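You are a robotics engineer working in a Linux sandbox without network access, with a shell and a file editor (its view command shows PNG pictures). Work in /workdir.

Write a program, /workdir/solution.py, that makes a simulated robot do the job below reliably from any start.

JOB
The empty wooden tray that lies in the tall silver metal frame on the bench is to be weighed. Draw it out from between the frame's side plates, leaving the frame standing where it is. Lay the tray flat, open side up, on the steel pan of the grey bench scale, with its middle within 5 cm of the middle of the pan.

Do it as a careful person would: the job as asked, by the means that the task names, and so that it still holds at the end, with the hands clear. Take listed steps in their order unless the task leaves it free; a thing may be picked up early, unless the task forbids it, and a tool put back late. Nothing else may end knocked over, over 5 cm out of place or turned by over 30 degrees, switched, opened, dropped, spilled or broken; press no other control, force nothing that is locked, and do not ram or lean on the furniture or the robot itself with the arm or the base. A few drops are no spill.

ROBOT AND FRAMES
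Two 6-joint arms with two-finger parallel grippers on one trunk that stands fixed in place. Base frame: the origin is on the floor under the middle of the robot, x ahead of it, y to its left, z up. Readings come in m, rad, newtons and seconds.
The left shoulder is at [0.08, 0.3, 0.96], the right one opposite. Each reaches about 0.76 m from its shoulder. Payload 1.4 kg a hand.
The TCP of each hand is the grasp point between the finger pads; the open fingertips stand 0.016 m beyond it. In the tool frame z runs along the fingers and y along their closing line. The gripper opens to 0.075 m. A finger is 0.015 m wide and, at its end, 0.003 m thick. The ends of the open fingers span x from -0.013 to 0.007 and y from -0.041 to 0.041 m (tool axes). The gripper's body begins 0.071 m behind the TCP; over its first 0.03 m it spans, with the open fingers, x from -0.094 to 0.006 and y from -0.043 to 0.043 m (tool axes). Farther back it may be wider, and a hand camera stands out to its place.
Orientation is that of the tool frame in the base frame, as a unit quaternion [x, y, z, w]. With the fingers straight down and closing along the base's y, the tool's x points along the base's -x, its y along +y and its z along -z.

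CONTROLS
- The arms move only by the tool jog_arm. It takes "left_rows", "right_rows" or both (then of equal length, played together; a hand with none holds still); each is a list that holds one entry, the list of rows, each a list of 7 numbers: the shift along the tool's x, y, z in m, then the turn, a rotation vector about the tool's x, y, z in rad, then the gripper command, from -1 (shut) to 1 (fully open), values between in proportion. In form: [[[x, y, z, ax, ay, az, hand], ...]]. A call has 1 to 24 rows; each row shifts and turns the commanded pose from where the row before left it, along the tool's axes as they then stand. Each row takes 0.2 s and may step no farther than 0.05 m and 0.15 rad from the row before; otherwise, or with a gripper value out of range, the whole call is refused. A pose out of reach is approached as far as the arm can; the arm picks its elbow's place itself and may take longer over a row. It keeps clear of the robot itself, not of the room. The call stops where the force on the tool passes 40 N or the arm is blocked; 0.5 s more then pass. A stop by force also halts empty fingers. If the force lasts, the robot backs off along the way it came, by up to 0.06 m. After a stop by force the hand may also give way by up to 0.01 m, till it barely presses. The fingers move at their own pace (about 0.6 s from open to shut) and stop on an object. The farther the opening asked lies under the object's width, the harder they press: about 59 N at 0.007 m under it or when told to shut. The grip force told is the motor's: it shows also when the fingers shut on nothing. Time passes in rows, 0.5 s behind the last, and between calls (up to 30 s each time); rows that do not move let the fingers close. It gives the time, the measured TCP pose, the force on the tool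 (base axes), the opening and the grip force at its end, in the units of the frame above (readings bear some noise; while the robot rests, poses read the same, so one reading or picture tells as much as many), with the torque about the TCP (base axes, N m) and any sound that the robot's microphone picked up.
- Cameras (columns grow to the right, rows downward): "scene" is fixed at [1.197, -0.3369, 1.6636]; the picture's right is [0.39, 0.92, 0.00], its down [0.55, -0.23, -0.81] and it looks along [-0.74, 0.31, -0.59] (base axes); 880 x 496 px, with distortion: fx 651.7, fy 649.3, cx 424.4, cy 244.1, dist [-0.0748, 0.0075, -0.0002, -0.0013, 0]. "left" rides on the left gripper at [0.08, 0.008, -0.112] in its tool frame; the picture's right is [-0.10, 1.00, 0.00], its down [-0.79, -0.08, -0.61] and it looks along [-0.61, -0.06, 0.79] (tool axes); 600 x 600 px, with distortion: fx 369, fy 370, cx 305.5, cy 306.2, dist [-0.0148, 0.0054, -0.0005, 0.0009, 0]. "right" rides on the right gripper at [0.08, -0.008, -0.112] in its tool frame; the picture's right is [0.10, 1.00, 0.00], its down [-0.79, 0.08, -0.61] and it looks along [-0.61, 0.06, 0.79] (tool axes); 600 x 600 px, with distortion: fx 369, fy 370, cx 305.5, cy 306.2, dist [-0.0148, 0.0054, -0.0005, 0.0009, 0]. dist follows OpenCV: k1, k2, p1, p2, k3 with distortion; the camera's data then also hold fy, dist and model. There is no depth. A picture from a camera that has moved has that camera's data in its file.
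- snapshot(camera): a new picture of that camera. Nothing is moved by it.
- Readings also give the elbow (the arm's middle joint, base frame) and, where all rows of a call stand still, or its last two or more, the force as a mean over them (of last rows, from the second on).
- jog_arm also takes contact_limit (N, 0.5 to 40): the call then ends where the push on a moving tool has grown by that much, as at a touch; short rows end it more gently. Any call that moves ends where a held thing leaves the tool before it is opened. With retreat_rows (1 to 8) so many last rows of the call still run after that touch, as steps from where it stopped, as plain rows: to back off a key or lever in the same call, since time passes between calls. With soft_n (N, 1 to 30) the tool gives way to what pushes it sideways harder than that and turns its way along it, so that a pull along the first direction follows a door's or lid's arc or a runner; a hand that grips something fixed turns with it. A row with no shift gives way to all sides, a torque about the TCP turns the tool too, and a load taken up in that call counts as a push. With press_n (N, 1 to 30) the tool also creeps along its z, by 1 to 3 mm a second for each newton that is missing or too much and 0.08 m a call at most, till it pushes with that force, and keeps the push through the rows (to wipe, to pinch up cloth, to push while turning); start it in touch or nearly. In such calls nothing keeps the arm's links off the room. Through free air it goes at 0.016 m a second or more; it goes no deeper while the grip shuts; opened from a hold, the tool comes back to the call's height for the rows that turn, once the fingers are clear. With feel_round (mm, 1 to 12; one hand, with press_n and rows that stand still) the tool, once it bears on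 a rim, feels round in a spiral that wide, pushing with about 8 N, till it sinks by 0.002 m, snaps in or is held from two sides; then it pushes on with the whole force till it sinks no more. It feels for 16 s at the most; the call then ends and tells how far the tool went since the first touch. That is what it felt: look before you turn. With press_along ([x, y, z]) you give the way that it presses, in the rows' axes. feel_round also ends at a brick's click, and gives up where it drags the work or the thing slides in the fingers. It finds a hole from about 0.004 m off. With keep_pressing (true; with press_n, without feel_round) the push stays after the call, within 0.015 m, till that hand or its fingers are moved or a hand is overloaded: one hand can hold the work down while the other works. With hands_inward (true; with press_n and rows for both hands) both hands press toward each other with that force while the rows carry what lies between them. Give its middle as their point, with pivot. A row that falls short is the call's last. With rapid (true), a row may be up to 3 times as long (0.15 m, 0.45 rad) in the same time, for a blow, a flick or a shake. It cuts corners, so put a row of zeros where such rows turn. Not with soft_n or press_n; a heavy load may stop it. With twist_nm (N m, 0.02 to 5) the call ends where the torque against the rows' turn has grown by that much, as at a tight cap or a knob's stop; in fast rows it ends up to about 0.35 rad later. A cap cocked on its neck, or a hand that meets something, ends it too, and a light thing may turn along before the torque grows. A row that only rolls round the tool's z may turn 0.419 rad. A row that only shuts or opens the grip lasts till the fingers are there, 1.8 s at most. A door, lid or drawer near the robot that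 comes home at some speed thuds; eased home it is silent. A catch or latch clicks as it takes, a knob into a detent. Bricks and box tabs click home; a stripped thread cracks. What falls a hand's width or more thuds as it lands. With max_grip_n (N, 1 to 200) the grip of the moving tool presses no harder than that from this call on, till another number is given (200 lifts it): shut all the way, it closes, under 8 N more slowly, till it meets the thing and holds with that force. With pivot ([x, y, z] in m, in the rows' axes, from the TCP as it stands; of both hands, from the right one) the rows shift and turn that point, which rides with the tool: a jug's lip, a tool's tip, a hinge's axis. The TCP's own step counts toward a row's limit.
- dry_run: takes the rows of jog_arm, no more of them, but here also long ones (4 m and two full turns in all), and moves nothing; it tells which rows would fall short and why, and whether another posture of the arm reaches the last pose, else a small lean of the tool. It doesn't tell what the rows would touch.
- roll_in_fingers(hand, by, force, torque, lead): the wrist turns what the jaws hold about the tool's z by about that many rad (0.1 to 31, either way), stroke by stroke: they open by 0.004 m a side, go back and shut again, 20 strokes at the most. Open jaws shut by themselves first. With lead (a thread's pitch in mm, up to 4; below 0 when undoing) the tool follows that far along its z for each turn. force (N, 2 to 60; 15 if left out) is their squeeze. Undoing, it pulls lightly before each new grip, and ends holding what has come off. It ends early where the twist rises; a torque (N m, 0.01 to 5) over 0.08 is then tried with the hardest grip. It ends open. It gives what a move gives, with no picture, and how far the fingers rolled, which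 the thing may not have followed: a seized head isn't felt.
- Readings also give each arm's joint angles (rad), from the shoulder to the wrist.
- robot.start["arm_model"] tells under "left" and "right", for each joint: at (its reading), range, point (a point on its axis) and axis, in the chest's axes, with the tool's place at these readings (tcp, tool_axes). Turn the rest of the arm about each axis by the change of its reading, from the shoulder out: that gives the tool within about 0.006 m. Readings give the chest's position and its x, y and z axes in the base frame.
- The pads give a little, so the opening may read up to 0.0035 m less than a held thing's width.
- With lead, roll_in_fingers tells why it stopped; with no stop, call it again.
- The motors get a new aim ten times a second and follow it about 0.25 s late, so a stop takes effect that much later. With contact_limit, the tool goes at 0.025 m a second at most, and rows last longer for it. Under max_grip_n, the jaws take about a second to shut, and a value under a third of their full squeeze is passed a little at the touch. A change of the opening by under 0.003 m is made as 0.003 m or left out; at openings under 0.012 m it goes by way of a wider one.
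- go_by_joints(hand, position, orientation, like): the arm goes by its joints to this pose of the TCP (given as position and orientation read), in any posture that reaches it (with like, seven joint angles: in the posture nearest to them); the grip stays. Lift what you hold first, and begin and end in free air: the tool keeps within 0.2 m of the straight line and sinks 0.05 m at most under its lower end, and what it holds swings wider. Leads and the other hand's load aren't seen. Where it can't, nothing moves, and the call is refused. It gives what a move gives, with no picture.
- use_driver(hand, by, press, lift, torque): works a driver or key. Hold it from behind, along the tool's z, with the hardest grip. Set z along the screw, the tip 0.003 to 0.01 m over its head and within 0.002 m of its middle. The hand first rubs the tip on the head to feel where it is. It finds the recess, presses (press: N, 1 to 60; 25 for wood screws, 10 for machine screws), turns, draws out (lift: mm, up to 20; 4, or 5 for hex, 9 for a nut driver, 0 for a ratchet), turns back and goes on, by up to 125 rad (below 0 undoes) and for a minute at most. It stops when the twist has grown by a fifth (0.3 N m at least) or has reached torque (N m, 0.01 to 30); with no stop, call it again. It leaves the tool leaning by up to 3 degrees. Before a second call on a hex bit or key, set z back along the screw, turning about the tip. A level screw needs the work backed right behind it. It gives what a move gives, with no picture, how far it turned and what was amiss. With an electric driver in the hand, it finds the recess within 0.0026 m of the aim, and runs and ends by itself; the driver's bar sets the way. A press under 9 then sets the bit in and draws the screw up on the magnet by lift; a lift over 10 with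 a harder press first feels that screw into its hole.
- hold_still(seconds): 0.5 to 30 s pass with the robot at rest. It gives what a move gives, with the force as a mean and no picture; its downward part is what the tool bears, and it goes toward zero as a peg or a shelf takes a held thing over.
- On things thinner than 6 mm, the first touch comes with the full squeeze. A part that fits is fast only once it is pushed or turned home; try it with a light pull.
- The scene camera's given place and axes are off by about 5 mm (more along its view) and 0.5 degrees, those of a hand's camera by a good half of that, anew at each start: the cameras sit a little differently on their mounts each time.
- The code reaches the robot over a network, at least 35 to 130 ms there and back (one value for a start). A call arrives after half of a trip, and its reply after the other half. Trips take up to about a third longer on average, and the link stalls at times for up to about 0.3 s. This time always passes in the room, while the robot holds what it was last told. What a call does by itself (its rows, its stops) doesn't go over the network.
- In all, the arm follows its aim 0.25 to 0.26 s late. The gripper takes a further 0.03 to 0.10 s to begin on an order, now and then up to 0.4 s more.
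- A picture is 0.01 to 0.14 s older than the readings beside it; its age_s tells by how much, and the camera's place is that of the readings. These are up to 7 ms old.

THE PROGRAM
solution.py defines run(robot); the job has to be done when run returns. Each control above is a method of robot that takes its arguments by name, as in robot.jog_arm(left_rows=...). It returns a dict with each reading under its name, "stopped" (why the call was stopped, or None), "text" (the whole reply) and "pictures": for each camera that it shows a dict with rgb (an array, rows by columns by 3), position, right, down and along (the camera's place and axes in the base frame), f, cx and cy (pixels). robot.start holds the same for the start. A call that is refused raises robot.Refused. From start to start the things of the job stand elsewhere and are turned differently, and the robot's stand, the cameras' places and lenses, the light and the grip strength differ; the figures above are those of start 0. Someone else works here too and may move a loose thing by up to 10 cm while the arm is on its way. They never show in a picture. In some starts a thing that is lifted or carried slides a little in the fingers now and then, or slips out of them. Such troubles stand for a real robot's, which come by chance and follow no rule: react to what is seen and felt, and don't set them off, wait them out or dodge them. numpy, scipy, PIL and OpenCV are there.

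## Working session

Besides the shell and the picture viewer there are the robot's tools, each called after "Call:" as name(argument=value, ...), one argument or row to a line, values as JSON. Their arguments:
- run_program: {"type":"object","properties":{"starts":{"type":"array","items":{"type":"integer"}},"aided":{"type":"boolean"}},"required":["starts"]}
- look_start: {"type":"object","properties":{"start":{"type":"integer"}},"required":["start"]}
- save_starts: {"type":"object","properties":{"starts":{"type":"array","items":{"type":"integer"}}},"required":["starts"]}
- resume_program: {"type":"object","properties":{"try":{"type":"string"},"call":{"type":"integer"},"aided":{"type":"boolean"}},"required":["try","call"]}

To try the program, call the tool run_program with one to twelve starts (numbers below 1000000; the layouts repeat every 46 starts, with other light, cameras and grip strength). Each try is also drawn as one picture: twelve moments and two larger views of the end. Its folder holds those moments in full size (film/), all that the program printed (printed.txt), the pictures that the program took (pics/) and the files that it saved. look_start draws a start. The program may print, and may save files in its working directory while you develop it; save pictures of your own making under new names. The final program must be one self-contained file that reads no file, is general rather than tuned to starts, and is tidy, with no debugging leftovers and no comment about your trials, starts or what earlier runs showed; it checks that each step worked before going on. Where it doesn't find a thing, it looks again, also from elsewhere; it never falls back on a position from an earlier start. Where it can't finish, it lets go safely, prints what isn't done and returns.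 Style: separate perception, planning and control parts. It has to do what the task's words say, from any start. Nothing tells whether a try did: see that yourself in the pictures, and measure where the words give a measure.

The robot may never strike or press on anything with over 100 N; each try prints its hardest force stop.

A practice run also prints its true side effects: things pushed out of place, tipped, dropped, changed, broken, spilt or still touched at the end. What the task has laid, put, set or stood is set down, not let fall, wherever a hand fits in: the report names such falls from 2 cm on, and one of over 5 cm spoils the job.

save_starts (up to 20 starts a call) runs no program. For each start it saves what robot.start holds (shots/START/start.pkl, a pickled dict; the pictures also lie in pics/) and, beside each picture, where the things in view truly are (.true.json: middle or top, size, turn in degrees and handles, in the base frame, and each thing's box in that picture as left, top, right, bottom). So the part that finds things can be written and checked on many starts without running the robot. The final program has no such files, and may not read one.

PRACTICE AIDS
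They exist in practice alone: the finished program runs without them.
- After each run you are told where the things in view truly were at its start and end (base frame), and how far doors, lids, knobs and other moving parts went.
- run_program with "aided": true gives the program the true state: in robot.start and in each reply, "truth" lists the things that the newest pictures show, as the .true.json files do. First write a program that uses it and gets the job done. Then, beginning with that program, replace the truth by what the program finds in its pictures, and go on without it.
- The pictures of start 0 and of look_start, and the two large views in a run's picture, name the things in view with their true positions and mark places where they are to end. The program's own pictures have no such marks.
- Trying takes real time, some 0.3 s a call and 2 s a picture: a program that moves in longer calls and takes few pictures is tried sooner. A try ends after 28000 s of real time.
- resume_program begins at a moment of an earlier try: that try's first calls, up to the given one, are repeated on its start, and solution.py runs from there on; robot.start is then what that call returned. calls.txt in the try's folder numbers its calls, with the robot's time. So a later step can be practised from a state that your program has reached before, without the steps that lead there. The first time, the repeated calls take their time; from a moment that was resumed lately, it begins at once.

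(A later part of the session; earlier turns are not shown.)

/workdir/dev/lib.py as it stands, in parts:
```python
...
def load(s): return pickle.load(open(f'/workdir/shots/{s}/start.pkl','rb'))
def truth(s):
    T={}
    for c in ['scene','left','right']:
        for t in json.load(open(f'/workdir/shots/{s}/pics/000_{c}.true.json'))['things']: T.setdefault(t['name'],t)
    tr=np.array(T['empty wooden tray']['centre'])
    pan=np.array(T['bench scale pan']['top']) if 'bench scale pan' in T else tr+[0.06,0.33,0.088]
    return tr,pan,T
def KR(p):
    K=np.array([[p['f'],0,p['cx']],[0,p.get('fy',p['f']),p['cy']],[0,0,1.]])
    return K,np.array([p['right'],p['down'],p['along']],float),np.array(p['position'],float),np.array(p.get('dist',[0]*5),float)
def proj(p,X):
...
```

View /workdir/dev/a.jpg

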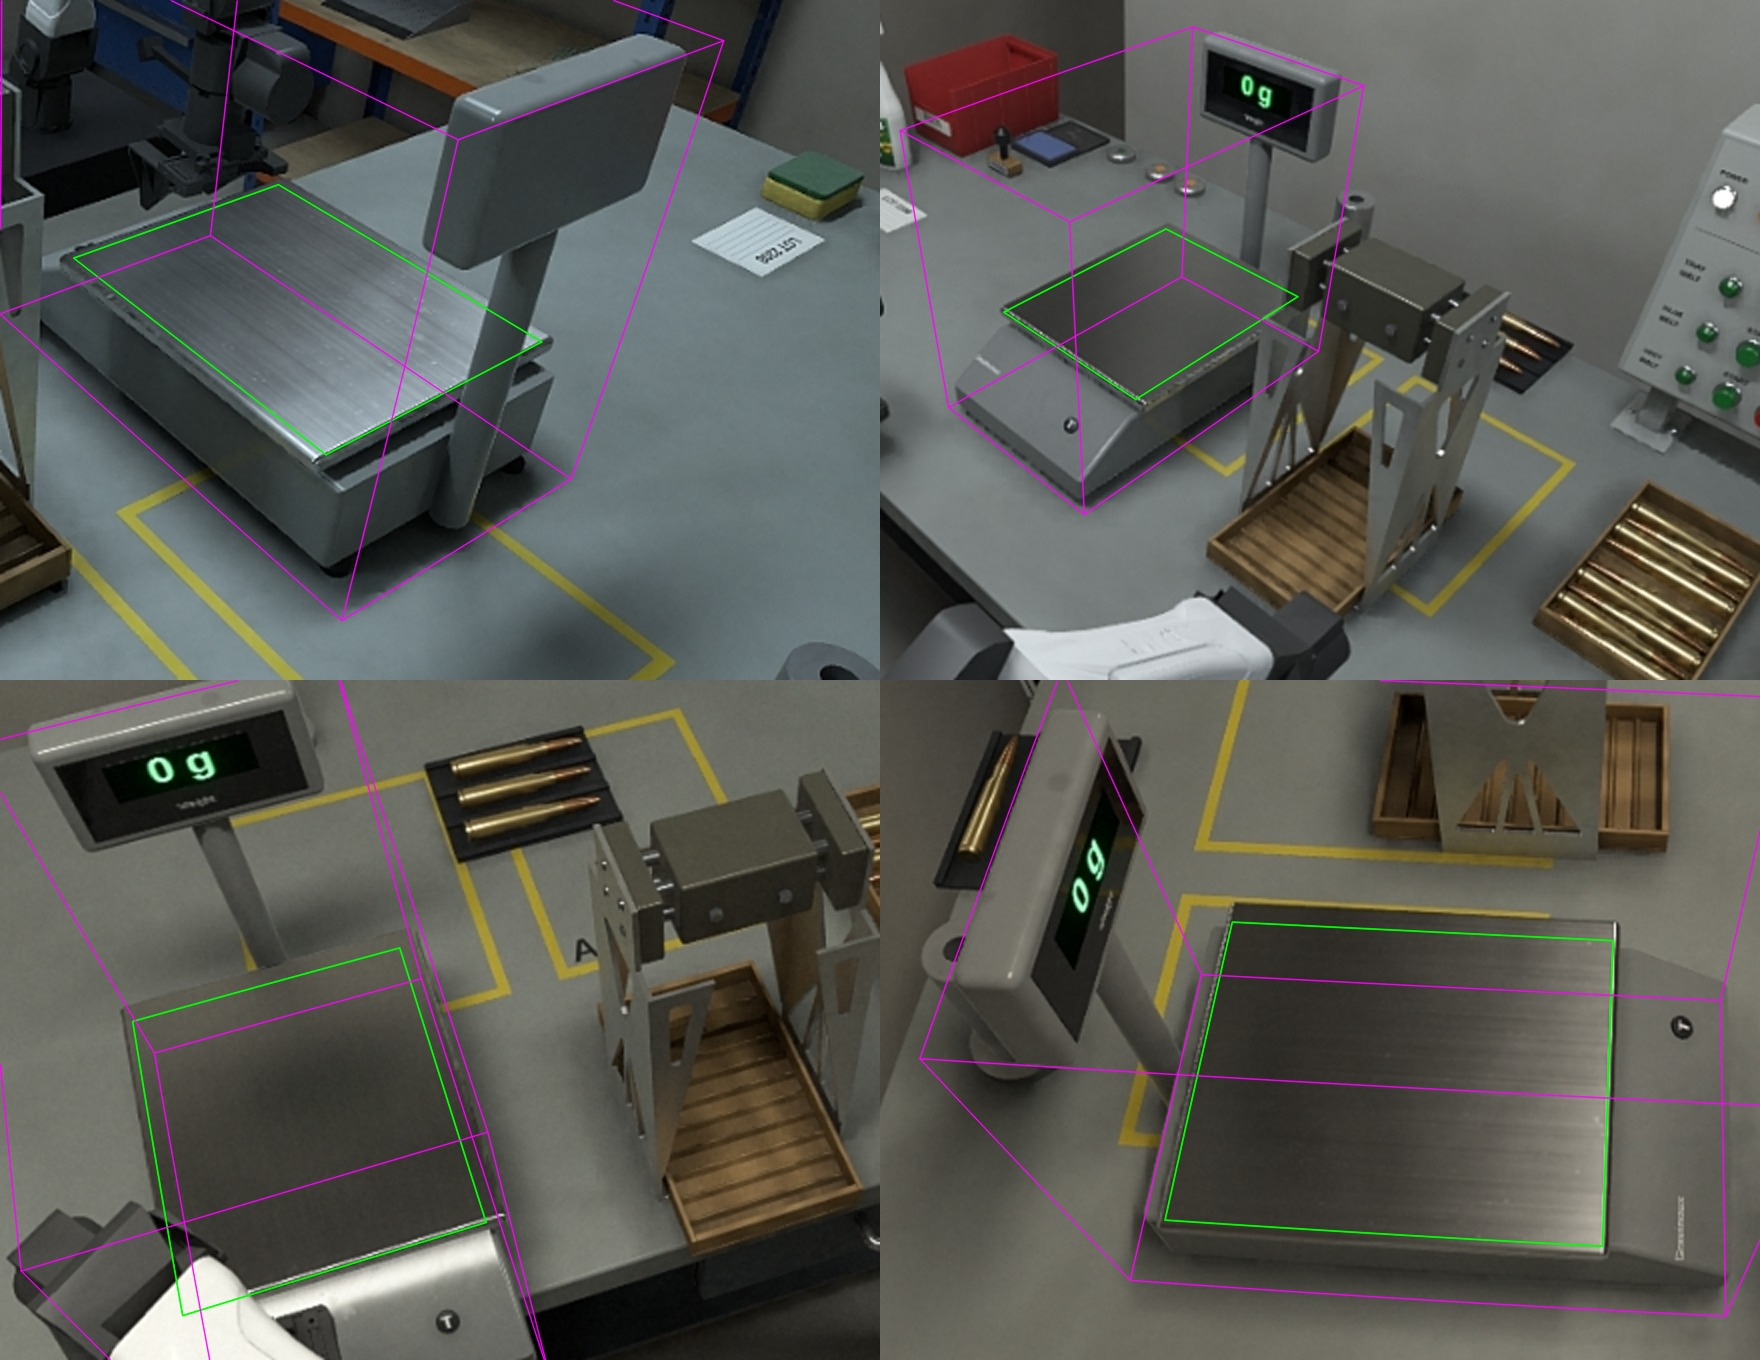

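```bash
mkdir -p /workdir/dev/parts; cd /workdir/dev; cat > parts/a_geom.py <<'E'
"""Draw the empty tray out of the metal frame and lay it on the pan of the bench scale.

Parts: geometry (poses and the shapes of the things), perception (model edges fitted to the
pictures), planning (arm kinematics, clearances, choice of grasp), control (one class for each
hand) and the job, which puts them together and checks each step.
"""
import itertools

import cv2
import numpy as np
from scipy.spatial import ConvexHull
from scipy.spatial.transform import Rotation

# ======================================================================================
# Geometry
# ======================================================================================

BENCH_TOP = 0.88
TRAY_HALF = np.array([0.125, 0.073, 0.0135])
TRAY_WALL = 0.005
LEDGE_HEIGHT = 0.004           # the frame's ledges hold the tray this far over the bench
FRAME_HALF = np.array([0.066, 0.082])
PAN_HALF = np.array([0.141, 0.124])
PAN_HEIGHT = 0.105
FINGERS_DOWN = np.diag([-1.0, 1.0, -1.0])


def turn(vector):
    """Rotation matrix of a rotation vector."""
    return cv2.Rodrigues(np.asarray(vector, float))[0]


def turn_vector(matrix):
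    return Rotation.from_matrix(matrix).as_rotvec()


def pose(position=(0, 0, 0), rotation=None):
    matrix = np.eye(4)
    matrix[:3, 3] = position
    if rotation is not None:
        matrix[:3, :3] = rotation
    return matrix


def flat_pose(x, y, z, yaw):
    return pose((x, y, z), turn((0, 0, yaw)))


def inverse(matrix):
    return pose(-matrix[:3, :3].T @ matrix[:3, 3], matrix[:3, :3].T)


def apply(matrix, points):
    return np.asarray(points, float) @ matrix[:3, :3].T + matrix[:3, 3]


def shifted(matrix, shift):
    return pose(matrix[:3, 3] + shift, matrix[:3, :3])


def yaw_of(matrix):
    return float(np.arctan2(matrix[1, 0], matrix[0, 0]))


def tilt_of(matrix):
    return float(np.arccos(np.clip(matrix[2, 2], -1, 1)))


def gap_between(first, second):
    """Distance and angle between two poses."""
    return (float(np.linalg.norm(second[:3, 3] - first[:3, 3])),
            float(np.linalg.norm(turn_vector(second[:3, :3] @ first[:3, :3].T))))


def blend(first, second, part):
    """The pose that lies this part of the straight way from one pose to another."""
    swing = turn_vector(second[:3, :3] @ first[:3, :3].T)
    return pose(first[:3, 3] + part * (second[:3, 3] - first[:3, 3]), turn(part * swing) @ first[:3, :3])


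class Solid:
    """A convex body, known by its faces and its edges."""

    def __init__(self, corners):
        self.corners = np.asarray(corners, float)
        self.planes = np.unique(ConvexHull(self.corners).equations.round(7), axis=0)

    def edges(self):
        """Each edge as its two ends and the normals of the two faces that meet in it."""
        on_face = np.abs(self.corners @ self.planes[:, :3].T + self.planes[:, 3]) < 1e-5
        for i, j in itertools.combinations(range(len(self.corners)), 2):
            faces = np.flatnonzero(on_face[i] & on_face[j])
            if len(faces) == 2:
                yield self.corners[i], self.corners[j], self.planes[faces[0], :3], self.planes[faces[1], :3]

    def distance(self, points):
        """How far points lie outside (a lower bound near the edges); below 0 inside."""
        return (points @ self.planes[:, :3].T + self.planes[:, 3]).max(axis=-1)

    def hides(self, eye, points, grown):
        """Which points lie behind this body, grown by a margin, as seen from the eye."""
        at_eye = self.planes[:, :3] @ eye + self.planes[:, 3] - grown
        rate = (points - eye) @ self.planes[:, :3].T
        crossing = -at_eye / np.where(np.abs(rate) < 1e-12, 1e-12, rate)
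        enters = np.where(rate <= -1e-12, crossing, 0.0).max(axis=1)
        leaves = np.where(rate > -1e-12, crossing, 1.0).min(axis=1)
        return np.maximum(enters, 0.0) < np.minimum(leaves, 1.0)


def box(xs, ys, zs):
    return Solid(list(itertools.product(xs, ys, zs)))


def tray_solids():
    """Walls and ribbed floor, about the tray's middle, x along its length."""
    a, b, h = TRAY_HALF
    solids = [box((-a, a), (-b, b), (-h, -0.004))]
    for s in (1, -1):
        solids.append(box((-a, a), (s * b, s * (b - TRAY_WALL)), (-h, h)))
        solids.append(box((s * a, s * (a - TRAY_WALL)), (-b, b), (-h, h)))
    return solids


def frame_solids():
    """Head, side plates and their tapered flanges, about the middle of the foot, x along the slot."""
    a, b = FRAME_HALF
    solids = [box((-0.032, 0.032), (-0.046, 0.046), (0.277, 0.33))]
    for s in (1, -1):
        solids.append(box((-0.039, 0.039), (s * 0.061, s * b), (0.277, 0.33)))
        solids.append(box((-a, a), (s * (b - 0.005), s * b), (0.0, 0.277)))
        for e in (1, -1):
            outline = ((b, 0.02), (b - 0.005, 0.02), (b - 0.046, 0.277), (b, 0.277))
            solids.append(Solid([(e * x, s * y, z) for x in (a - 0.004, a) for y, z in outline]))
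    return solids


def scale_solids():
    """Pan, housing, display and its post, about the middle of the pan's top, x toward the post."""
    a, b = PAN_HALF
    profile = ((-0.23, -0.093), (-0.23, -0.063), (-0.15, -0.016), (0.155, -0.016), (0.155, -0.093))
    return [box((-a, a), (-b, b), (-0.009, 0.0)),
            Solid([(x, y, z) for x, z in profile for y in (-0.125, 0.125)]),
            box((0.152, 0.188), (-0.098, 0.098), (0.15, 0.253)),
            box((0.158, 0.186), (-0.015, 0.015), (-0.093, 0.15))]


def gripper_solids(opening):
    """Fingers, jaws and body in the tool frame."""
    solids = [box((-0.094, 0.006), (-0.043, 0.043), (-0.16, -0.071))]
    for s in (1, -1):
        sections = (((-0.011, 0.005), 0.003, 0.016), ((-0.012, 0.010), 0.007, 0.0), ((-0.03, 0.008), 0.03, -0.06))
        solids.append(Solid([(x, s * (opening / 2 + y), z) for xs, thick, z in sections
                             for x in xs for y in (0, thick)]))
        solids.append(box((-0.07, 0.008), (s * opening / 2, s * (opening / 2 + 0.032)), (-0.085, -0.055)))
    return solids


TRAY, FRAME, SCALE = tray_solids(), frame_solids(), scale_solids()
E
cat > parts/b_perc.py <<'E'


# ======================================================================================
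# Perception
# ======================================================================================

WOOD_OUTLINE, RIM_CREASE, ANY_EDGE = 0, 1, 2


class Picture:
    """A picture without its lens distortion, with maps of brightness and of wood colour."""

    def __init__(self, data):
        self.focal = np.array([data["f"], data.get("fy", data["f"])], float)
        self.centre = np.array([data["cx"], data["cy"]], float)
        lens = np.array([[self.focal[0], 0, self.centre[0]], [0, self.focal[1], self.centre[1]], [0, 0, 1]])
        rgb = np.asarray(data["rgb"], np.float32)
        self.height, self.width = rgb.shape[:2]
        maps = cv2.initUndistortRectifyMap(lens, np.asarray(data.get("dist", np.zeros(5)), float), None, lens,
                                           (self.width, self.height), cv2.CV_32FC1)
        rgb = cv2.GaussianBlur(cv2.remap(rgb, *maps, cv2.INTER_LINEAR, borderMode=cv2.BORDER_REPLICATE), (0, 0), 0.8)
        self.pose = pose(data["position"], Rotation.from_matrix(
            np.array([data["right"], data["down"], data["along"]], float).T).as_matrix())
        self.rgb = self._balanced(rgb)
        self.light = np.log(self.rgb.mean(axis=2) + 12.0)
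        self.wood = self._wood_colour(self.rgb)

    @staticmethod
    def _balanced(rgb):
        """The picture with its grey surfaces made neutral and of middle brightness."""
        some = rgb[::4, ::4].reshape(-1, 3) + 1.0
        level = some.mean(axis=1)
        some = some[(level > np.percentile(level, 35)) & (level < 235)]
        warmth = np.log(some[:, 0] / some[:, 2])
        grey = np.median(some[warmth < np.percentile(warmth, 20) + 0.2], axis=0)
        return (rgb * (115.0 / grey)).astype(np.float32)

    @staticmethod
    def _wood_colour(rgb):
        """0 to 1: orange-brown, as against grey, yellow tape and red or orange paint."""
        red, green, blue = np.log(rgb + 4.0).transpose(2, 0, 1)
        warmth = red - blue
        hue = (red - green) / np.maximum(warmth, 0.3)
        return (np.clip((warmth - 0.18) / 0.42, 0, 1) * np.clip((hue - 0.14) / 0.1, 0, 1)
                * np.clip((0.72 - hue) / 0.1, 0, 1)).astype(np.float32)

    def project(self, points):
        """Pixels of points given in the camera's axes."""
        return points[..., :2] / np.maximum(points[..., 2:], 0.02) * self.focal + self.centre

    def shows(self, pixels, border=4):
        return ((pixels[..., 0] > border) & (pixels[..., 0] < self.width - 1 - border)
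                & (pixels[..., 1] > border) & (pixels[..., 1] < self.height - 1 - border))

    def edge_maps(self, kind, slack):
        """For 16 directions, 0 to 1: a step up that way within about `slack` pixels."""
        source, full = (self.wood, 0.1) if kind == WOOD_OUTLINE else (self.light, 0.035)
        source = cv2.GaussianBlur(source, (0, 0), 0.8)
        gx, gy = (cv2.Sobel(source, cv2.CV_32F, *order) / 8 for order in ((1, 0), (0, 1)))
        disc = cv2.getStructuringElement(cv2.MORPH_ELLIPSE, (2 * slack + 1, 2 * slack + 1))
        maps = []
        for angle in np.arange(16) * np.pi / 8:
            c, s = float(np.cos(angle)), float(np.sin(angle))
            step = gx * c + gy * s
            step = np.abs(step) if kind == ANY_EDGE else step
            step = np.clip((step - 1.8 * np.abs(gy * c - gx * s)) / full, 0, 1)
            maps.append(cv2.GaussianBlur(cv2.dilate(step, disc), (0, 0), 0.3 + 0.6 * slack))
        maps = np.array(maps)
        return maps - 0.5 * maps.mean(axis=0)


def lookup(image, pixels):
    flat = pixels.reshape(len(pixels), -1, 2).astype(np.float32)
    return cv2.remap(image, flat[..., 0], flat[..., 1], cv2.INTER_LINEAR,
                     borderMode=cv2.BORDER_REPLICATE).reshape(pixels.shape[:-1])


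class Marks:
    """Points on a thing's edges: place, edge direction, the way to the bright or wooden side, kind."""

    def __init__(self, lines, spacing):
        rows = [np.r_[a + t * (b - a), (b - a) / np.linalg.norm(b - a), inward, kind]
                for a, b, inward, kind in lines
                for n in [max(2, int(round(np.linalg.norm(b - a) / spacing)))]
                for t in (np.arange(n) + 0.5) / n]
        self.table = np.array(rows).reshape(-1, 10)

    points = property(lambda self: self.table[:, :3])
    kinds = property(lambda self: self.table[:, 9].astype(int))

    def keep(self, chosen):
        self.table = self.table[chosen]
        return self

    def in_picture(self, picture, seen_as):
        """Pixels and unit normals (to the bright or wooden side) for a pose in the camera's axes."""
        here, along, inward = (picture.project(apply(seen_as, self.points + 1e-3 * step))
                               for step in (0.0, self.table[:, 3:6], self.table[:, 6:9]))
        normal = (along - here)[:, ::-1] * (1, -1)
        normal /= np.linalg.norm(normal, axis=1, keepdims=True) + 1e-12
        return here, normal * np.where((normal * (inward - here)).sum(axis=1) < 0, -1, 1)[:, None]


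def hidden(solids, place, eye, points, grown):
    """Which points (base frame) the solids of a thing at this place hide from the eye."""
    back = inverse(place)
    eye, points = apply(back, eye), apply(back, points)
    return np.any([solid.hides(eye, points, grown) for solid in solids], axis=0)


def tray_lines(eye):
    """The tray's outline and the creases beside its bright rim, for an eye given in its own axes."""
    lines, up = [], np.array([0, 0, 1.0])
    for a, b, one, two in box(*[(-h, h) for h in TRAY_HALF]).edges():
        facing = [normal @ (eye - a) > 0 for normal in (one, two)]
        if facing[0] != facing[1]:
            lines.append((a, b, -(one + two), WOOD_OUTLINE))
        elif facing[0] and max(one[2], two[2]) > 0.5:
            lines.append((a, b, up - one - two, RIM_CREASE))
    for a, b, one, two in box(*[(-h, h) for h in TRAY_HALF - (TRAY_WALL, TRAY_WALL, 0)]).edges():
        outward = one + two - up
        if max(one[2], two[2]) > 0.5 and eye[2] > a[2] and outward @ (eye - a) < -0.02:
            lines.append((a, b, outward, RIM_CREASE))
    return lines


def solid_lines(solids):
    def lines(eye):
        return [(a, b, -(one + two), ANY_EDGE) for solid in solids for a, b, one, two in solid.edges()
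                if np.linalg.norm(b - a) > 0.025 and max(one @ (eye - a), two @ (eye - a)) > 0]
    return lines


class Model:
    """What a thing should look like from a given place."""

    def __init__(self, solids, lines, spacing):
        self.solids, self.lines, self.spacing = solids, lines, spacing

    def marks(self, place, camera, others=(), coarseness=1.0):
        """The marks in view; others are (solids, place, margin) of things that may hide them."""
        eye = camera[:3, 3]
        marks = Marks(self.lines(apply(inverse(place), eye)), self.spacing * coarseness)
        points = apply(place, marks.points)
        covered = hidden(self.solids, place, eye, points, -0.0004)
        for solids, where, margin in others:
            covered |= hidden(solids, where, eye, points, margin)
        return marks.keep(~covered)


TRAY_MODEL = Model(TRAY, tray_lines, 0.005)
FRAME_MODEL = Model(FRAME, solid_lines(FRAME), 0.012)
SCALE_MODEL = Model(SCALE, solid_lines(SCALE), 0.012)


def edge_scores(picture, maps, marks, seen_as, shifts):
    """Sum of the edge evidence at the marks, for each shift of the thing (camera axes)."""
    _, normals = marks.in_picture(picture, seen_as)
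    direction = np.round(np.arctan2(normals[:, 1], normals[:, 0]) / (np.pi / 8)).astype(int) % 16
    pixels = picture.project(apply(seen_as, marks.points).astype(np.float32)[None] + shifts[:, None].astype(np.float32))
    inside = picture.shows(pixels, 2)
    column, row = (np.where(inside, pixels[..., k] + 0.5, 0).astype(np.int32) for k in (0, 1))
    total = np.zeros(len(shifts))
    for kind, evidence in maps.items():
        chosen = marks.kinds == kind
        total += (evidence[direction[chosen], row[:, chosen], column[:, chosen]] * inside[:, chosen]).sum(axis=1)
    return total


def find_steps(picture, pixels, normals, kinds, reach):
    """For each mark, how far along its normal the likeliest step lies, and how clear that is (0 to 1)."""
    offsets = np.arange(-reach - 1, reach + 1.01, 0.5)
    tangents = normals[:, ::-1] * (1, -1)
    grid = (pixels[:, None, None] + offsets[None, :, None, None] * normals[:, None, None]
            + np.array([-2.0, 0.0, 2.0])[None, None, :, None] * tangents[:, None, None])
    light, wood = (lookup(image, grid).mean(axis=2) for image in (picture.light, picture.wood))
    light, wood = ((profile[:, 4:] - profile[:, :-4]) / 2 for profile in (light, wood))
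    offsets = offsets[2:-2]
    kinds = kinds[:, None]
    strength = np.where(kinds == WOOD_OUTLINE, np.maximum(wood, 0) / 0.12,
                        np.where(kinds == RIM_CREASE, np.maximum(light, 0), np.abs(light)) / 0.05)
    peak = np.zeros_like(strength, bool)
    peak[:, 1:-1] = (strength[:, 1:-1] >= strength[:, :-2]) & (strength[:, 1:-1] > strength[:, 2:])
    best = (np.minimum(strength, 1.3) * peak * np.exp(-0.5 * (offsets / (0.8 * reach)) ** 2)).argmax(axis=1)
    best = np.clip(best, 1, len(offsets) - 2)
    left, middle, right = (strength[np.arange(len(best)), best + k] for k in (-1, 0, 1))
    refine = np.clip(0.5 * (left - right) / np.minimum(left - 2 * middle + right, -1e-6), -0.5, 0.5)
    clear = np.clip((middle - 0.2) / 0.6, 0, 1) * peak[np.arange(len(best)), best]
    return offsets[best] + 0.5 * refine, clear


def fit(picture, model, place, camera, spread, others=(), start=None, about=None, reaches=(8, 5, 3, 3, 2)):
    """Move a thing till its edges lie on those of the picture.

    `place` is where it is expected, `spread` how sure that is (m and rad, base axes, turns about
    the point `about`), `start` where to begin. Returns the place, the share of the marks that
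    found their edge, and how many did.
    """
    about = place[:3, 3] if about is None else about
    to_camera = inverse(camera)

    def moved(change):
        rotation = turn(change[3:])
        return pose(about + change[:3] - rotation @ about, rotation) @ place

    change = np.zeros(6)
    if start is not None:
        step = start @ inverse(place)
        change = np.r_[apply(step, about) - about, turn_vector(step[:3, :3])]
    stiffness = np.diag(1.0 / np.asarray(spread, float) ** 2)
    agreed = np.zeros(1)
    for reach in reaches:
        now = moved(change)
        marks = model.marks(now, camera, others(now) if callable(others) else others)
        pixels, normals = marks.in_picture(picture, to_camera @ now)
        inside = picture.shows(pixels) & (apply(to_camera @ now, marks.points)[:, 2] > 0.03)
        if inside.sum() < 12:
            return now, 0.0, 0
        marks, pixels, normals = marks.keep(inside), pixels[inside], normals[inside]
        offsets, clear = find_steps(picture, pixels, normals, marks.kinds, reach)
        goals = (pixels * normals).sum(axis=1) + offsets

        def misses(trial):
            return (picture.project(apply(to_camera @ moved(trial), marks.points)) * normals).sum(axis=1) - goals

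        slopes = np.array([(misses(change + 1e-5 * unit) - misses(change)) / 1e-5 for unit in np.eye(6)]).T
        for _ in range(5):
            miss = misses(change)
            weights = clear / (1 + (miss / (0.4 * reach)) ** 2) ** 2 / 2.0 ** 2
            change = change - np.linalg.solve(slopes.T @ (slopes * weights[:, None]) + stiffness,
                                              slopes.T @ (weights * miss) + stiffness @ change)
        agreed = clear * (np.abs(misses(change)) < 1.3)
    return moved(change), float(agreed.mean()), int(agreed.sum())


FLAT_SPREAD = (0.03, 0.03, 0.003, 0.008, 0.008, 0.15)


def search_flat(picture, model, maps, height, xs, ys, yaws, others=lambda place: (), count=4):
    """The best few separate places for a thing standing level, by a sweep over a grid."""
    to_camera = inverse(picture.pose)
    scores = np.zeros((len(xs), len(ys), len(yaws)))
    patches = [np.array_split(np.arange(len(axis)), max(1, int(np.ptp(axis) / 0.25))) for axis in (xs, ys)]
    for rows, columns, k in itertools.product(*patches, range(len(yaws))):
        place = flat_pose(xs[rows].mean(), ys[columns].mean(), height, yaws[k])
        marks = model.marks(place, picture.pose, others(place), coarseness=2.0)
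        spots = np.array([(x, y, height) for x in xs[rows] for y in ys[columns]])
        patch = edge_scores(picture, maps, marks, to_camera @ place, (spots - place[:3, 3]) @ to_camera[:3, :3].T)
        scores[rows[0]:rows[-1] + 1, columns[0]:columns[-1] + 1, k] = patch.reshape(len(rows), len(columns))
    places = []
    for _ in range(count):
        i, j, k = np.unravel_index(scores.argmax(), scores.shape)
        places.append(flat_pose(xs[i], ys[j], height, yaws[k]))
        scores[np.ix_(np.abs(xs - xs[i]) < 0.02, np.abs(ys - ys[j]) < 0.02, np.abs(yaws - yaws[k]) < 0.2)] = -np.inf
    return places


def locate_flat(picture, model, kind, height, xs, ys, yaws, others=lambda place: (), count=4, spread=FLAT_SPREAD):
    """Fitted candidates as (place, share, number of marks found), the best first."""
    maps = {kind: picture.edge_maps(kind, 2)}
    fits = [fit(picture, model, place, picture.pose, spread, others, reaches=(6, 4, 3, 2))
            for place in search_flat(picture, model, maps, height, xs, ys, yaws, others, count)]
    return sorted(fits, key=lambda found: -found[2])
E
cat > vis.py <<'E'
import sys; sys.path.insert(0,'/workdir/dev')
import glob,time
import lib as L
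exec(''.join(open(f).read() for f in sorted(glob.glob('/workdir/dev/parts/*.py'))))
np.set_printoptions(precision=4,suppress=True,linewidth=170)
def show(pic,items,k=1,crop=None,src=None):
    im=np.clip(pic.rgb[:,:,::-1]*1.1,0,255).astype(np.uint8) if src is None else cv2.cvtColor((src*255).clip(0,255).astype(np.uint8),cv2.COLOR_GRAY2BGR)
    o=np.zeros(2)
    if crop is not None: im=im[crop[1]:crop[3],crop[0]:crop[2]]; o=np.array(crop[:2])
    im=cv2.resize(im,None,fx=k,fy=k,interpolation=cv2.INTER_CUBIC)
    for model,place,cam,others in items:
        m=model.marks(place,cam,others); px,n=m.in_picture(pic,inverse(cam)@place)
        for u,kd in zip(px,m.kinds):
            u=((u+.5-o)*k-.5)
            if np.abs(u).max()<5000: cv2.circle(im,tuple(int(v) for v in np.round(u*16)),16,[(0,255,0),(255,255,0),(0,0,255)][kd],-1,cv2.LINE_AA,4)
    return im
def sheet(ims,n,name='a.jpg'):
    h=max(i.shape[0] for i in ims); w=max(i.shape[1] for i in ims); out=[]
    for i in ims:
        o=np.zeros((h,w,3),np.uint8); o[:i.shape[0],:i.shape[1]]=i; out.append(o)
    while len(out)%n: out.append(np.zeros((h,w,3),np.uint8))
    cv2.imwrite('/workdir/dev/'+name,np.vstack([np.hstack(out[i:i+n]) for i in range(0,len(out),n)]),[1,90])
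E
cat > t1.py <<'E'
from vis import *
ims=[]
for s in range(34):
    tr,pan,_=L.truth(s); pic=Picture(L.load(s)['pictures']['scene'])
    t0=time.time()
    xs=np.arange(0.3,0.96,0.01); ys=np.arange(-0.6,0.7,0.01); yaws=np.radians(np.arange(-40,41,5.))
    S=locate_flat(pic,SCALE_MODEL,ANY_EDGE,0.985,xs,ys,yaws)
    F=locate_flat(pic,FRAME_MODEL,ANY_EDGE,0.88,xs,ys,yaws)
    fr=F[0][0]
    T=locate_flat(pic,TRAY_MODEL,WOOD_OUTLINE,0.8975,fr[0,3]+np.arange(-.1,.101,.01),fr[1,3]+np.arange(-.02,.021,.01),yaw_of(fr)+np.array([-.05,0,.05]),lambda p:[(FRAME,fr,0.002)])
    f=lambda X,t:'%s %.1f sh %.2f n %d (2nd %d)'%(((X[0][0][:3,3]-t)*1e3).round().astype(int),np.degrees(yaw_of(X[0][0])),X[0][1],X[0][2],max([x[2] for x in X if np.linalg.norm(x[0][:3,3]-X[0][0][:3,3])>0.02]+[0]))
    print(s,'S',f(S,pan),'| F',f(F,np.r_[tr[:2],.88]),'| T',f(T,tr),'%.1fs'%(time.time()-t0))
    if s in(8,24,33,28,2,4): ims.append(show(pic,[(SCALE_MODEL,S[0][0],pic.pose,()),(FRAME_MODEL,fr,pic.pose,()),(TRAY_MODEL,T[0][0],pic.pose,[(FRAME,fr,0.002)])]))
sheet(ims,2)
E
python3 t1.py
```

```text
0 S [-3 10  2] 0.5 sh 0.49 n 187 (2nd 0) | F [-6  8 -3] 0.2 sh 0.62 n 297 (2nd 189) | T [-6  8  0] -0.2 sh 0.65 n 133 (2nd 97) 4.8s
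1 S [ -9 -12  -1] -1.6 sh 0.47 n 178 (2nd 121) | F [-7 -3 -3] 1.1 sh 0.58 n 195 (2nd 134) | T [-4 -3  0] 0.7 sh 0.53 n 97 (2nd 54) 4.8s
2 S [-153 -379    3] 0.6 sh 0.47 n 185 (2nd 165) | F [3 6 1] -0.6 sh 0.70 n 329 (2nd 256) | T [ 4  6 -1] -0.2 sh 0.69 n 155 (2nd 97) 4.7s
3 S [2 5 1] 0.7 sh 0.37 n 143 (2nd 127) | F [ 3 -2 -2] 2.9 sh 0.67 n 253 (2nd 199) | T [3 2 0] 0.6 sh 0.63 n 103 (2nd 68) 4.8s
4 S [  2 -14  -3] 3.3 sh 0.41 n 156 (2nd 124) | F [-179  572    0] 0.4 sh 0.48 n 214 (2nd 188) | T [-249  563    1] -1.0 sh 0.11 n 23 (2nd 17) 4.9s
5 S [-188 -257    0] -5.0 sh 0.44 n 161 (2nd 151) | F [-11  18  -4] -4.6 sh 0.62 n 305 (2nd 261) | T [-2 11  0] -0.8 sh 0.74 n 182 (2nd 100) 4.9s
6 S [-3 -4  3] 0.1 sh 0.53 n 206 (2nd 138) | F [-7 -7  1] 0.1 sh 0.60 n 281 (2nd 191) | T [-8 -5  0] -0.0 sh 0.74 n 141 (2nd 63) 4.7s
7 S [-25   1  -1] -0.7 sh 0.44 n 174 (2nd 171) | F [-14  -2   2] 0.5 sh 0.72 n 345 (2nd 169) | T [-16  -3   1] 0.9 sh 0.73 n 147 (2nd 87) 4.7s
8 S [-3 15  0] 0.6 sh 0.52 n 204 (2nd 127) | F [-1 -1  3] 0.0 sh 0.63 n 300 (2nd 217) | T [-2  1  2] -0.2 sh 0.78 n 153 (2nd 88) 4.5s
9 S [  4 -44   1] 0.4 sh 0.45 n 174 (2nd 165) | F [ -1 -19  -2] 0.4 sh 0.77 n 376 (2nd 186) | T [  1 -19   0] 0.6 sh 0.74 n 157 (2nd 106) 4.5s
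10 S [-6 13  1] 0.6 sh 0.49 n 187 (2nd 108) | F [-3  0  0] -0.4 sh 0.55 n 204 (2nd 190) | T [-4  6  2] 0.5 sh 0.98 n 194 (2nd 0) 4.3s
11 S [ -5 -13   0] -1.5 sh 0.56 n 213 (2nd 159) | F [ -2 -11   0] -1.9 sh 0.64 n 214 (2nd 140) | T [-5 -8 -1] 0.3 sh 0.76 n 151 (2nd 96) 4.4s
12 S [-4  6  0] 0.3 sh 0.44 n 174 (2nd 140) | F [-3 -9  1] 0.2 sh 0.61 n 294 (2nd 218) | T [-4 -7  2] -0.3 sh 0.65 n 130 (2nd 88) 4.3s
13 S [ 2  7 -1] 0.2 sh 0.43 n 168 (2nd 159) | F [10  1  2] 0.7 sh 0.59 n 290 (2nd 251) | T [9 2 0] -0.5 sh 0.82 n 173 (2nd 98) 4.2s
14 S [6 9 0] -1.2 sh 0.49 n 189 (2nd 135) | F [ 9 -3  2] -5.7 sh 0.46 n 156 (2nd 146) | T [ 2  5 -1] -0.0 sh 0.88 n 168 (2nd 115) 4.1s
15 S [-7  7 -1] -0.5 sh 0.54 n 210 (2nd 137) | F [ 0 -1  4] -0.1 sh 0.73 n 357 (2nd 275) | T [-2 -2 -1] 0.4 sh 0.78 n 173 (2nd 104) 4.0s
16 S [ 0 19  1] 0.2 sh 0.42 n 163 (2nd 134) | F [0 6 0] -0.1 sh 0.67 n 322 (2nd 235) | T [2 6 0] -0.3 sh 0.72 n 149 (2nd 82) 4.1s
17 S [-1  0  2] 0.4 sh 0.43 n 167 (2nd 150) | F [-5 -1 -1] -0.7 sh 0.65 n 321 (2nd 149) | T [-6 -1 -2] 0.1 sh 0.72 n 158 (2nd 117) 4.2s
18 S [5 3 3] 0.5 sh 0.55 n 162 (2nd 135) | F [ 0  1 -1] 0.3 sh 0.71 n 335 (2nd 206) | T [ 3  2 -1] 0.3 sh 0.69 n 153 (2nd 97) 4.2s
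19 S [-26  10  -1] 3.6 sh 0.43 n 166 (2nd 153) | F [-8 -2  5] 0.1 sh 0.67 n 322 (2nd 205) | T [-14   0   1] 0.2 sh 0.74 n 157 (2nd 104) 4.3s
20 S [-16   0   0] 0.3 sh 0.47 n 198 (2nd 128) | F [-14   7  -1] -0.1 sh 0.70 n 328 (2nd 225) | T [-13   8   0] 0.2 sh 0.65 n 135 (2nd 127) 4.6s
21 S [ 9 -6  0] 0.0 sh 0.47 n 181 (2nd 177) | F [-1 -5 -5] 0.0 sh 0.70 n 344 (2nd 236) | T [-1 -5 -2] -0.1 sh 0.75 n 169 (2nd 97) 4.5s
22 S [-23  13   0] 0.0 sh 0.48 n 188 (2nd 134) | F [-16   7   0] 0.5 sh 0.61 n 285 (2nd 221) | T [-19  10   0] -0.0 sh 0.86 n 146 (2nd 100) 4.5s
23 S [-220 -274    0] -5.1 sh 0.44 n 176 (2nd 170) | F [  2 -14   0] 0.0 sh 0.73 n 356 (2nd 259) | T [  5 -15   0] 0.4 sh 0.74 n 156 (2nd 100) 4.5s
24 S [ 7 -6  3] -0.3 sh 0.50 n 200 (2nd 0) | F [ 0 -8  3] -0.2 sh 0.70 n 335 (2nd 198) | T [ 5 -5  1] 0.7 sh 0.71 n 126 (2nd 111) 4.6s
25 S [-139 -319    7] -24.2 sh 0.46 n 168 (2nd 159) | F [ 2 -2  4] 0.1 sh 0.57 n 278 (2nd 249) | T [-5  2  3] -0.3 sh 0.81 n 150 (2nd 87) 4.5s
26 S [-11  -6  -1] -0.3 sh 0.50 n 199 (2nd 149) | F [-4 -9  1] 0.6 sh 0.65 n 313 (2nd 132) | T [-4 -7  1] 0.1 sh 0.85 n 191 (2nd 102) 4.3s
27 S [  8 -11   0] 0.4 sh 0.46 n 175 (2nd 106) | F [ 6 -4 -4] 0.4 sh 0.61 n 288 (2nd 224) | T [ 6 -6  0] 0.4 sh 0.59 n 122 (2nd 65) 4.2s
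28 S [12 -8  1] -0.5 sh 0.43 n 162 (2nd 94) | F [ 0 -7  1] -0.2 sh 0.68 n 230 (2nd 116) | T [ 0 -9 -1] -0.5 sh 0.94 n 184 (2nd 126) 4.2s
29 S [-14  -1  -1] -0.3 sh 0.48 n 187 (2nd 148) | F [-7  0  0] 0.4 sh 0.67 n 322 (2nd 274) | T [-8  1  1] 0.1 sh 0.74 n 153 (2nd 88) 4.2s
30 S [-5 -1 -2] 0.2 sh 0.43 n 169 (2nd 141) | F [ 0 -1  0] -0.2 sh 0.73 n 283 (2nd 182) | T [ 1 -1  0] 0.2 sh 0.66 n 148 (2nd 121) 4.3s
31 S [ 4 -9 -1] 0.2 sh 0.37 n 141 (2nd 123) | F [ 7 -5  0] 0.4 sh 0.64 n 201 (2nd 0) | T [ 6 -9 -3] -0.1 sh 0.86 n 168 (2nd 119) 3.9s
32 S [-6  2 -1] -0.9 sh 0.53 n 177 (2nd 136) | F [-6  1  2] -0.1 sh 0.67 n 321 (2nd 232) | T [-6  0  1] -0.7 sh 0.68 n 141 (2nd 77) 4.5s
33 S [ -85 -252    5] 0.1 sh 0.36 n 147 (2nd 126) | F [ 10 -12  -2] -2.9 sh 0.55 n 261 (2nd 194) | T [ 6 -8  1] -0.2 sh 0.78 n 172 (2nd 91) 4.6s
```

View /workdir/dev/a.jpg

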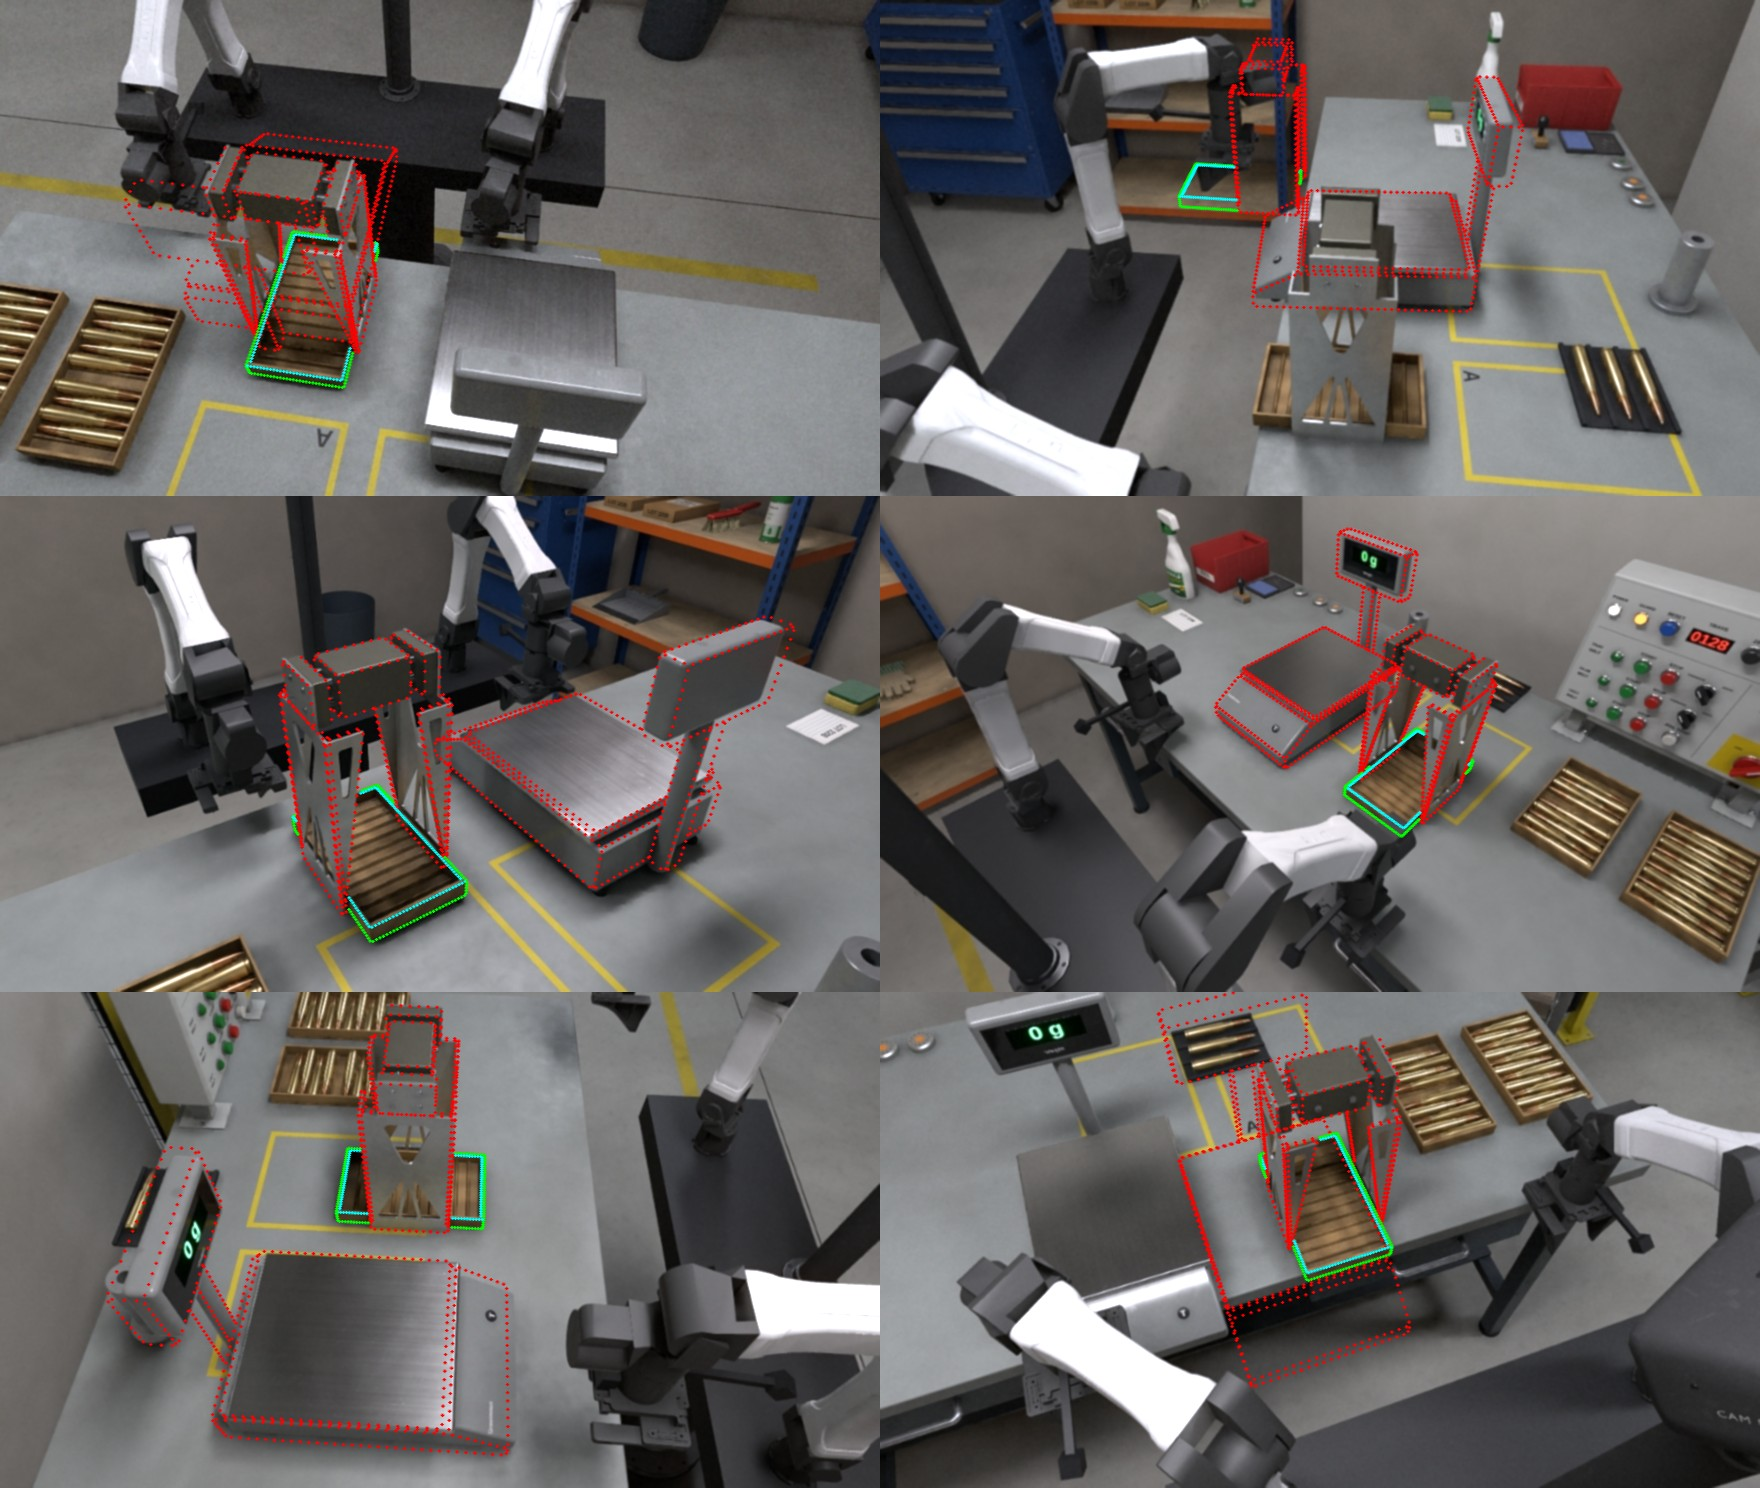

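```bash
cd /workdir/dev; python3 - <<'E'
s=open('parts/b_perc.py').read()
old=s[s.index('def edge_scores('):s.index('def find_steps(')]
new='''def edge_scores(picture, maps, marks, seen_as, trials):
    """Sum of the edge evidence at the marks for each of many poses near `seen_as` (camera axes)."""
    _, normals = marks.in_picture(picture, seen_as)
    direction = np.round(np.arctan2(normals[:, 1], normals[:, 0]) / (np.pi / 8)).astype(int) % 16
    trials = trials.astype(np.float32)
    points = marks.points.astype(np.float32) @ trials[:, :3, :3].transpose(0, 2, 1) + trials[:, None, :3, 3]
    pixels = picture.project(points)
    inside = picture.shows(pixels, 2)
    column, row = (np.where(inside, pixels[..., k] + 0.5, 0).astype(np.int32) for k in (0, 1))
    total = np.zeros(len(trials))
    for kind, evidence in maps.items():
        chosen = marks.kinds == kind
        total += (evidence[direction[chosen], row[:, chosen], column[:, chosen]] * inside[:, chosen]).sum(axis=1)
    return total


'''
s=s.replace(old,new)
s=s.replace('''        spots = np.array([(x, y, height) for x in xs[rows] for y in ys[columns]])
        patch = edge_scores(picture, maps, marks, to_camera @ place, (spots - place[:3, 3]) @ to_camera[:3, :3].T)
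''','''        trials = np.tile(place, (len(rows) * len(columns), 1, 1))
        trials[:, :2, 3] = list(itertools.product(xs[rows], ys[columns]))
        patch = edge_scores(picture, maps, marks, to_camera @ place, to_camera @ trials)
''')
s+='''

def locate_near(picture, model, place, spread, about, others, tries=5):
    """The best fit, free in all six ways, of a wooden thing that is expected near a place."""
    random, spread = np.random.default_rng(0), np.asarray(spread, float)
    to_camera = inverse(picture.pose)
    all_maps = {slack: {WOOD_OUTLINE: picture.edge_maps(WOOD_OUTLINE, slack)} for slack in (7, 3)}

    def places(changes):
        steps = np.tile(np.eye(4), (len(changes), 1, 1))
        steps[:, :3, :3] = Rotation.from_rotvec(changes[:, 3:]).as_matrix()
        steps[:, :3, 3] = about + changes[:, :3] - steps[:, :3, :3] @ about
        return steps @ place

    def ranked(changes, slack, near):
        marks = model.marks(near, picture.pose, others(near), coarseness=1.5)
        scores = edge_scores(picture, all_maps[slack], marks, to_camera @ near, to_camera @ places(changes))
        return changes[np.argsort(0.5 * ((changes / spread) ** 2).sum(axis=1) - scores)]

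    fits = []
    for change in ranked(random.normal(size=(6000, 6)) * spread * 1.2, 7, place)[:tries]:
        for scatter, slack in ((0.4, 7), (0.25, 3), (0.12, 3)):
            nearby = np.r_[[change], change + random.normal(size=(700, 6)) * spread * scatter]
            change = ranked(nearby, slack, places(change[None])[0])[0]
        fits.append(fit(picture, model, place, picture.pose, spread, others, places(change[None])[0], about))
    return max(fits, key=lambda found: found[2])
'''
open('parts/b_perc.py','w').write(s)
E
cat > t2.py <<'E'
from vis import *
import pickle
log=pickle.load(open('../runs/004_start18/log.pkl','rb'))
tray=flat_pose(.546,-.03,.8975,0); ims=[]
for tag,c,r,last in log:
    if tag[:1]!='v': continue
    pic=Picture(r['pictures'][c]); tool=pose(r['left_position'],Rotation.from_quat(r['left_orientation']).as_matrix())
    oth=lambda p:[(FRAME,p@pose((0,0,-.0175)),0.002),(gripper_solids(r['left_opening']),tool,0.002)]
    t0=time.time()
    pl,sh,n=locate_near(pic,TRAY_MODEL,tray,[.01]*3+[.05]*3,tool[:3,3],oth)
    true=tray@inverse(pl)@tool
    print(tag,'%.2f %d'%(sh,n),'dp',(true[:3,3]-tool[:3,3])*1e3,'dR',np.degrees(turn_vector(true[:3,:3]@tool[:3,:3].T)),'%.1f'%(time.time()-t0))
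    print((inverse(tool)@pic.pose)[:3,3])
    ims.append(show(pic,[(TRAY_MODEL,pl,pic.pose,oth(pl)),(FRAME_MODEL,pl@pose((0,0,-.0175)),pic.pose,oth(pl)[1:])],2.4,(20,140,360,470)))
G=gripper_solids(.075)
ims.append(show(pic,[(Model(G,solid_lines(G),.003),tool,pic.pose,())],1.35))
sheet(ims[1:5],2); sheet(ims[5:],1,'b.jpg')
E
python3 t2.py
```

```text
Traceback (most recent call last):
  File "/workdir/dev/t2.py", line 7, in <module>
    pic=Picture(r['pictures'][c]); tool=pose(r['left_position'],Rotation.from_quat(r['left_orientation']).as_matrix())
                                             ~^^^^^^^^^^^^^^^^^
KeyError: 'left_position'
```

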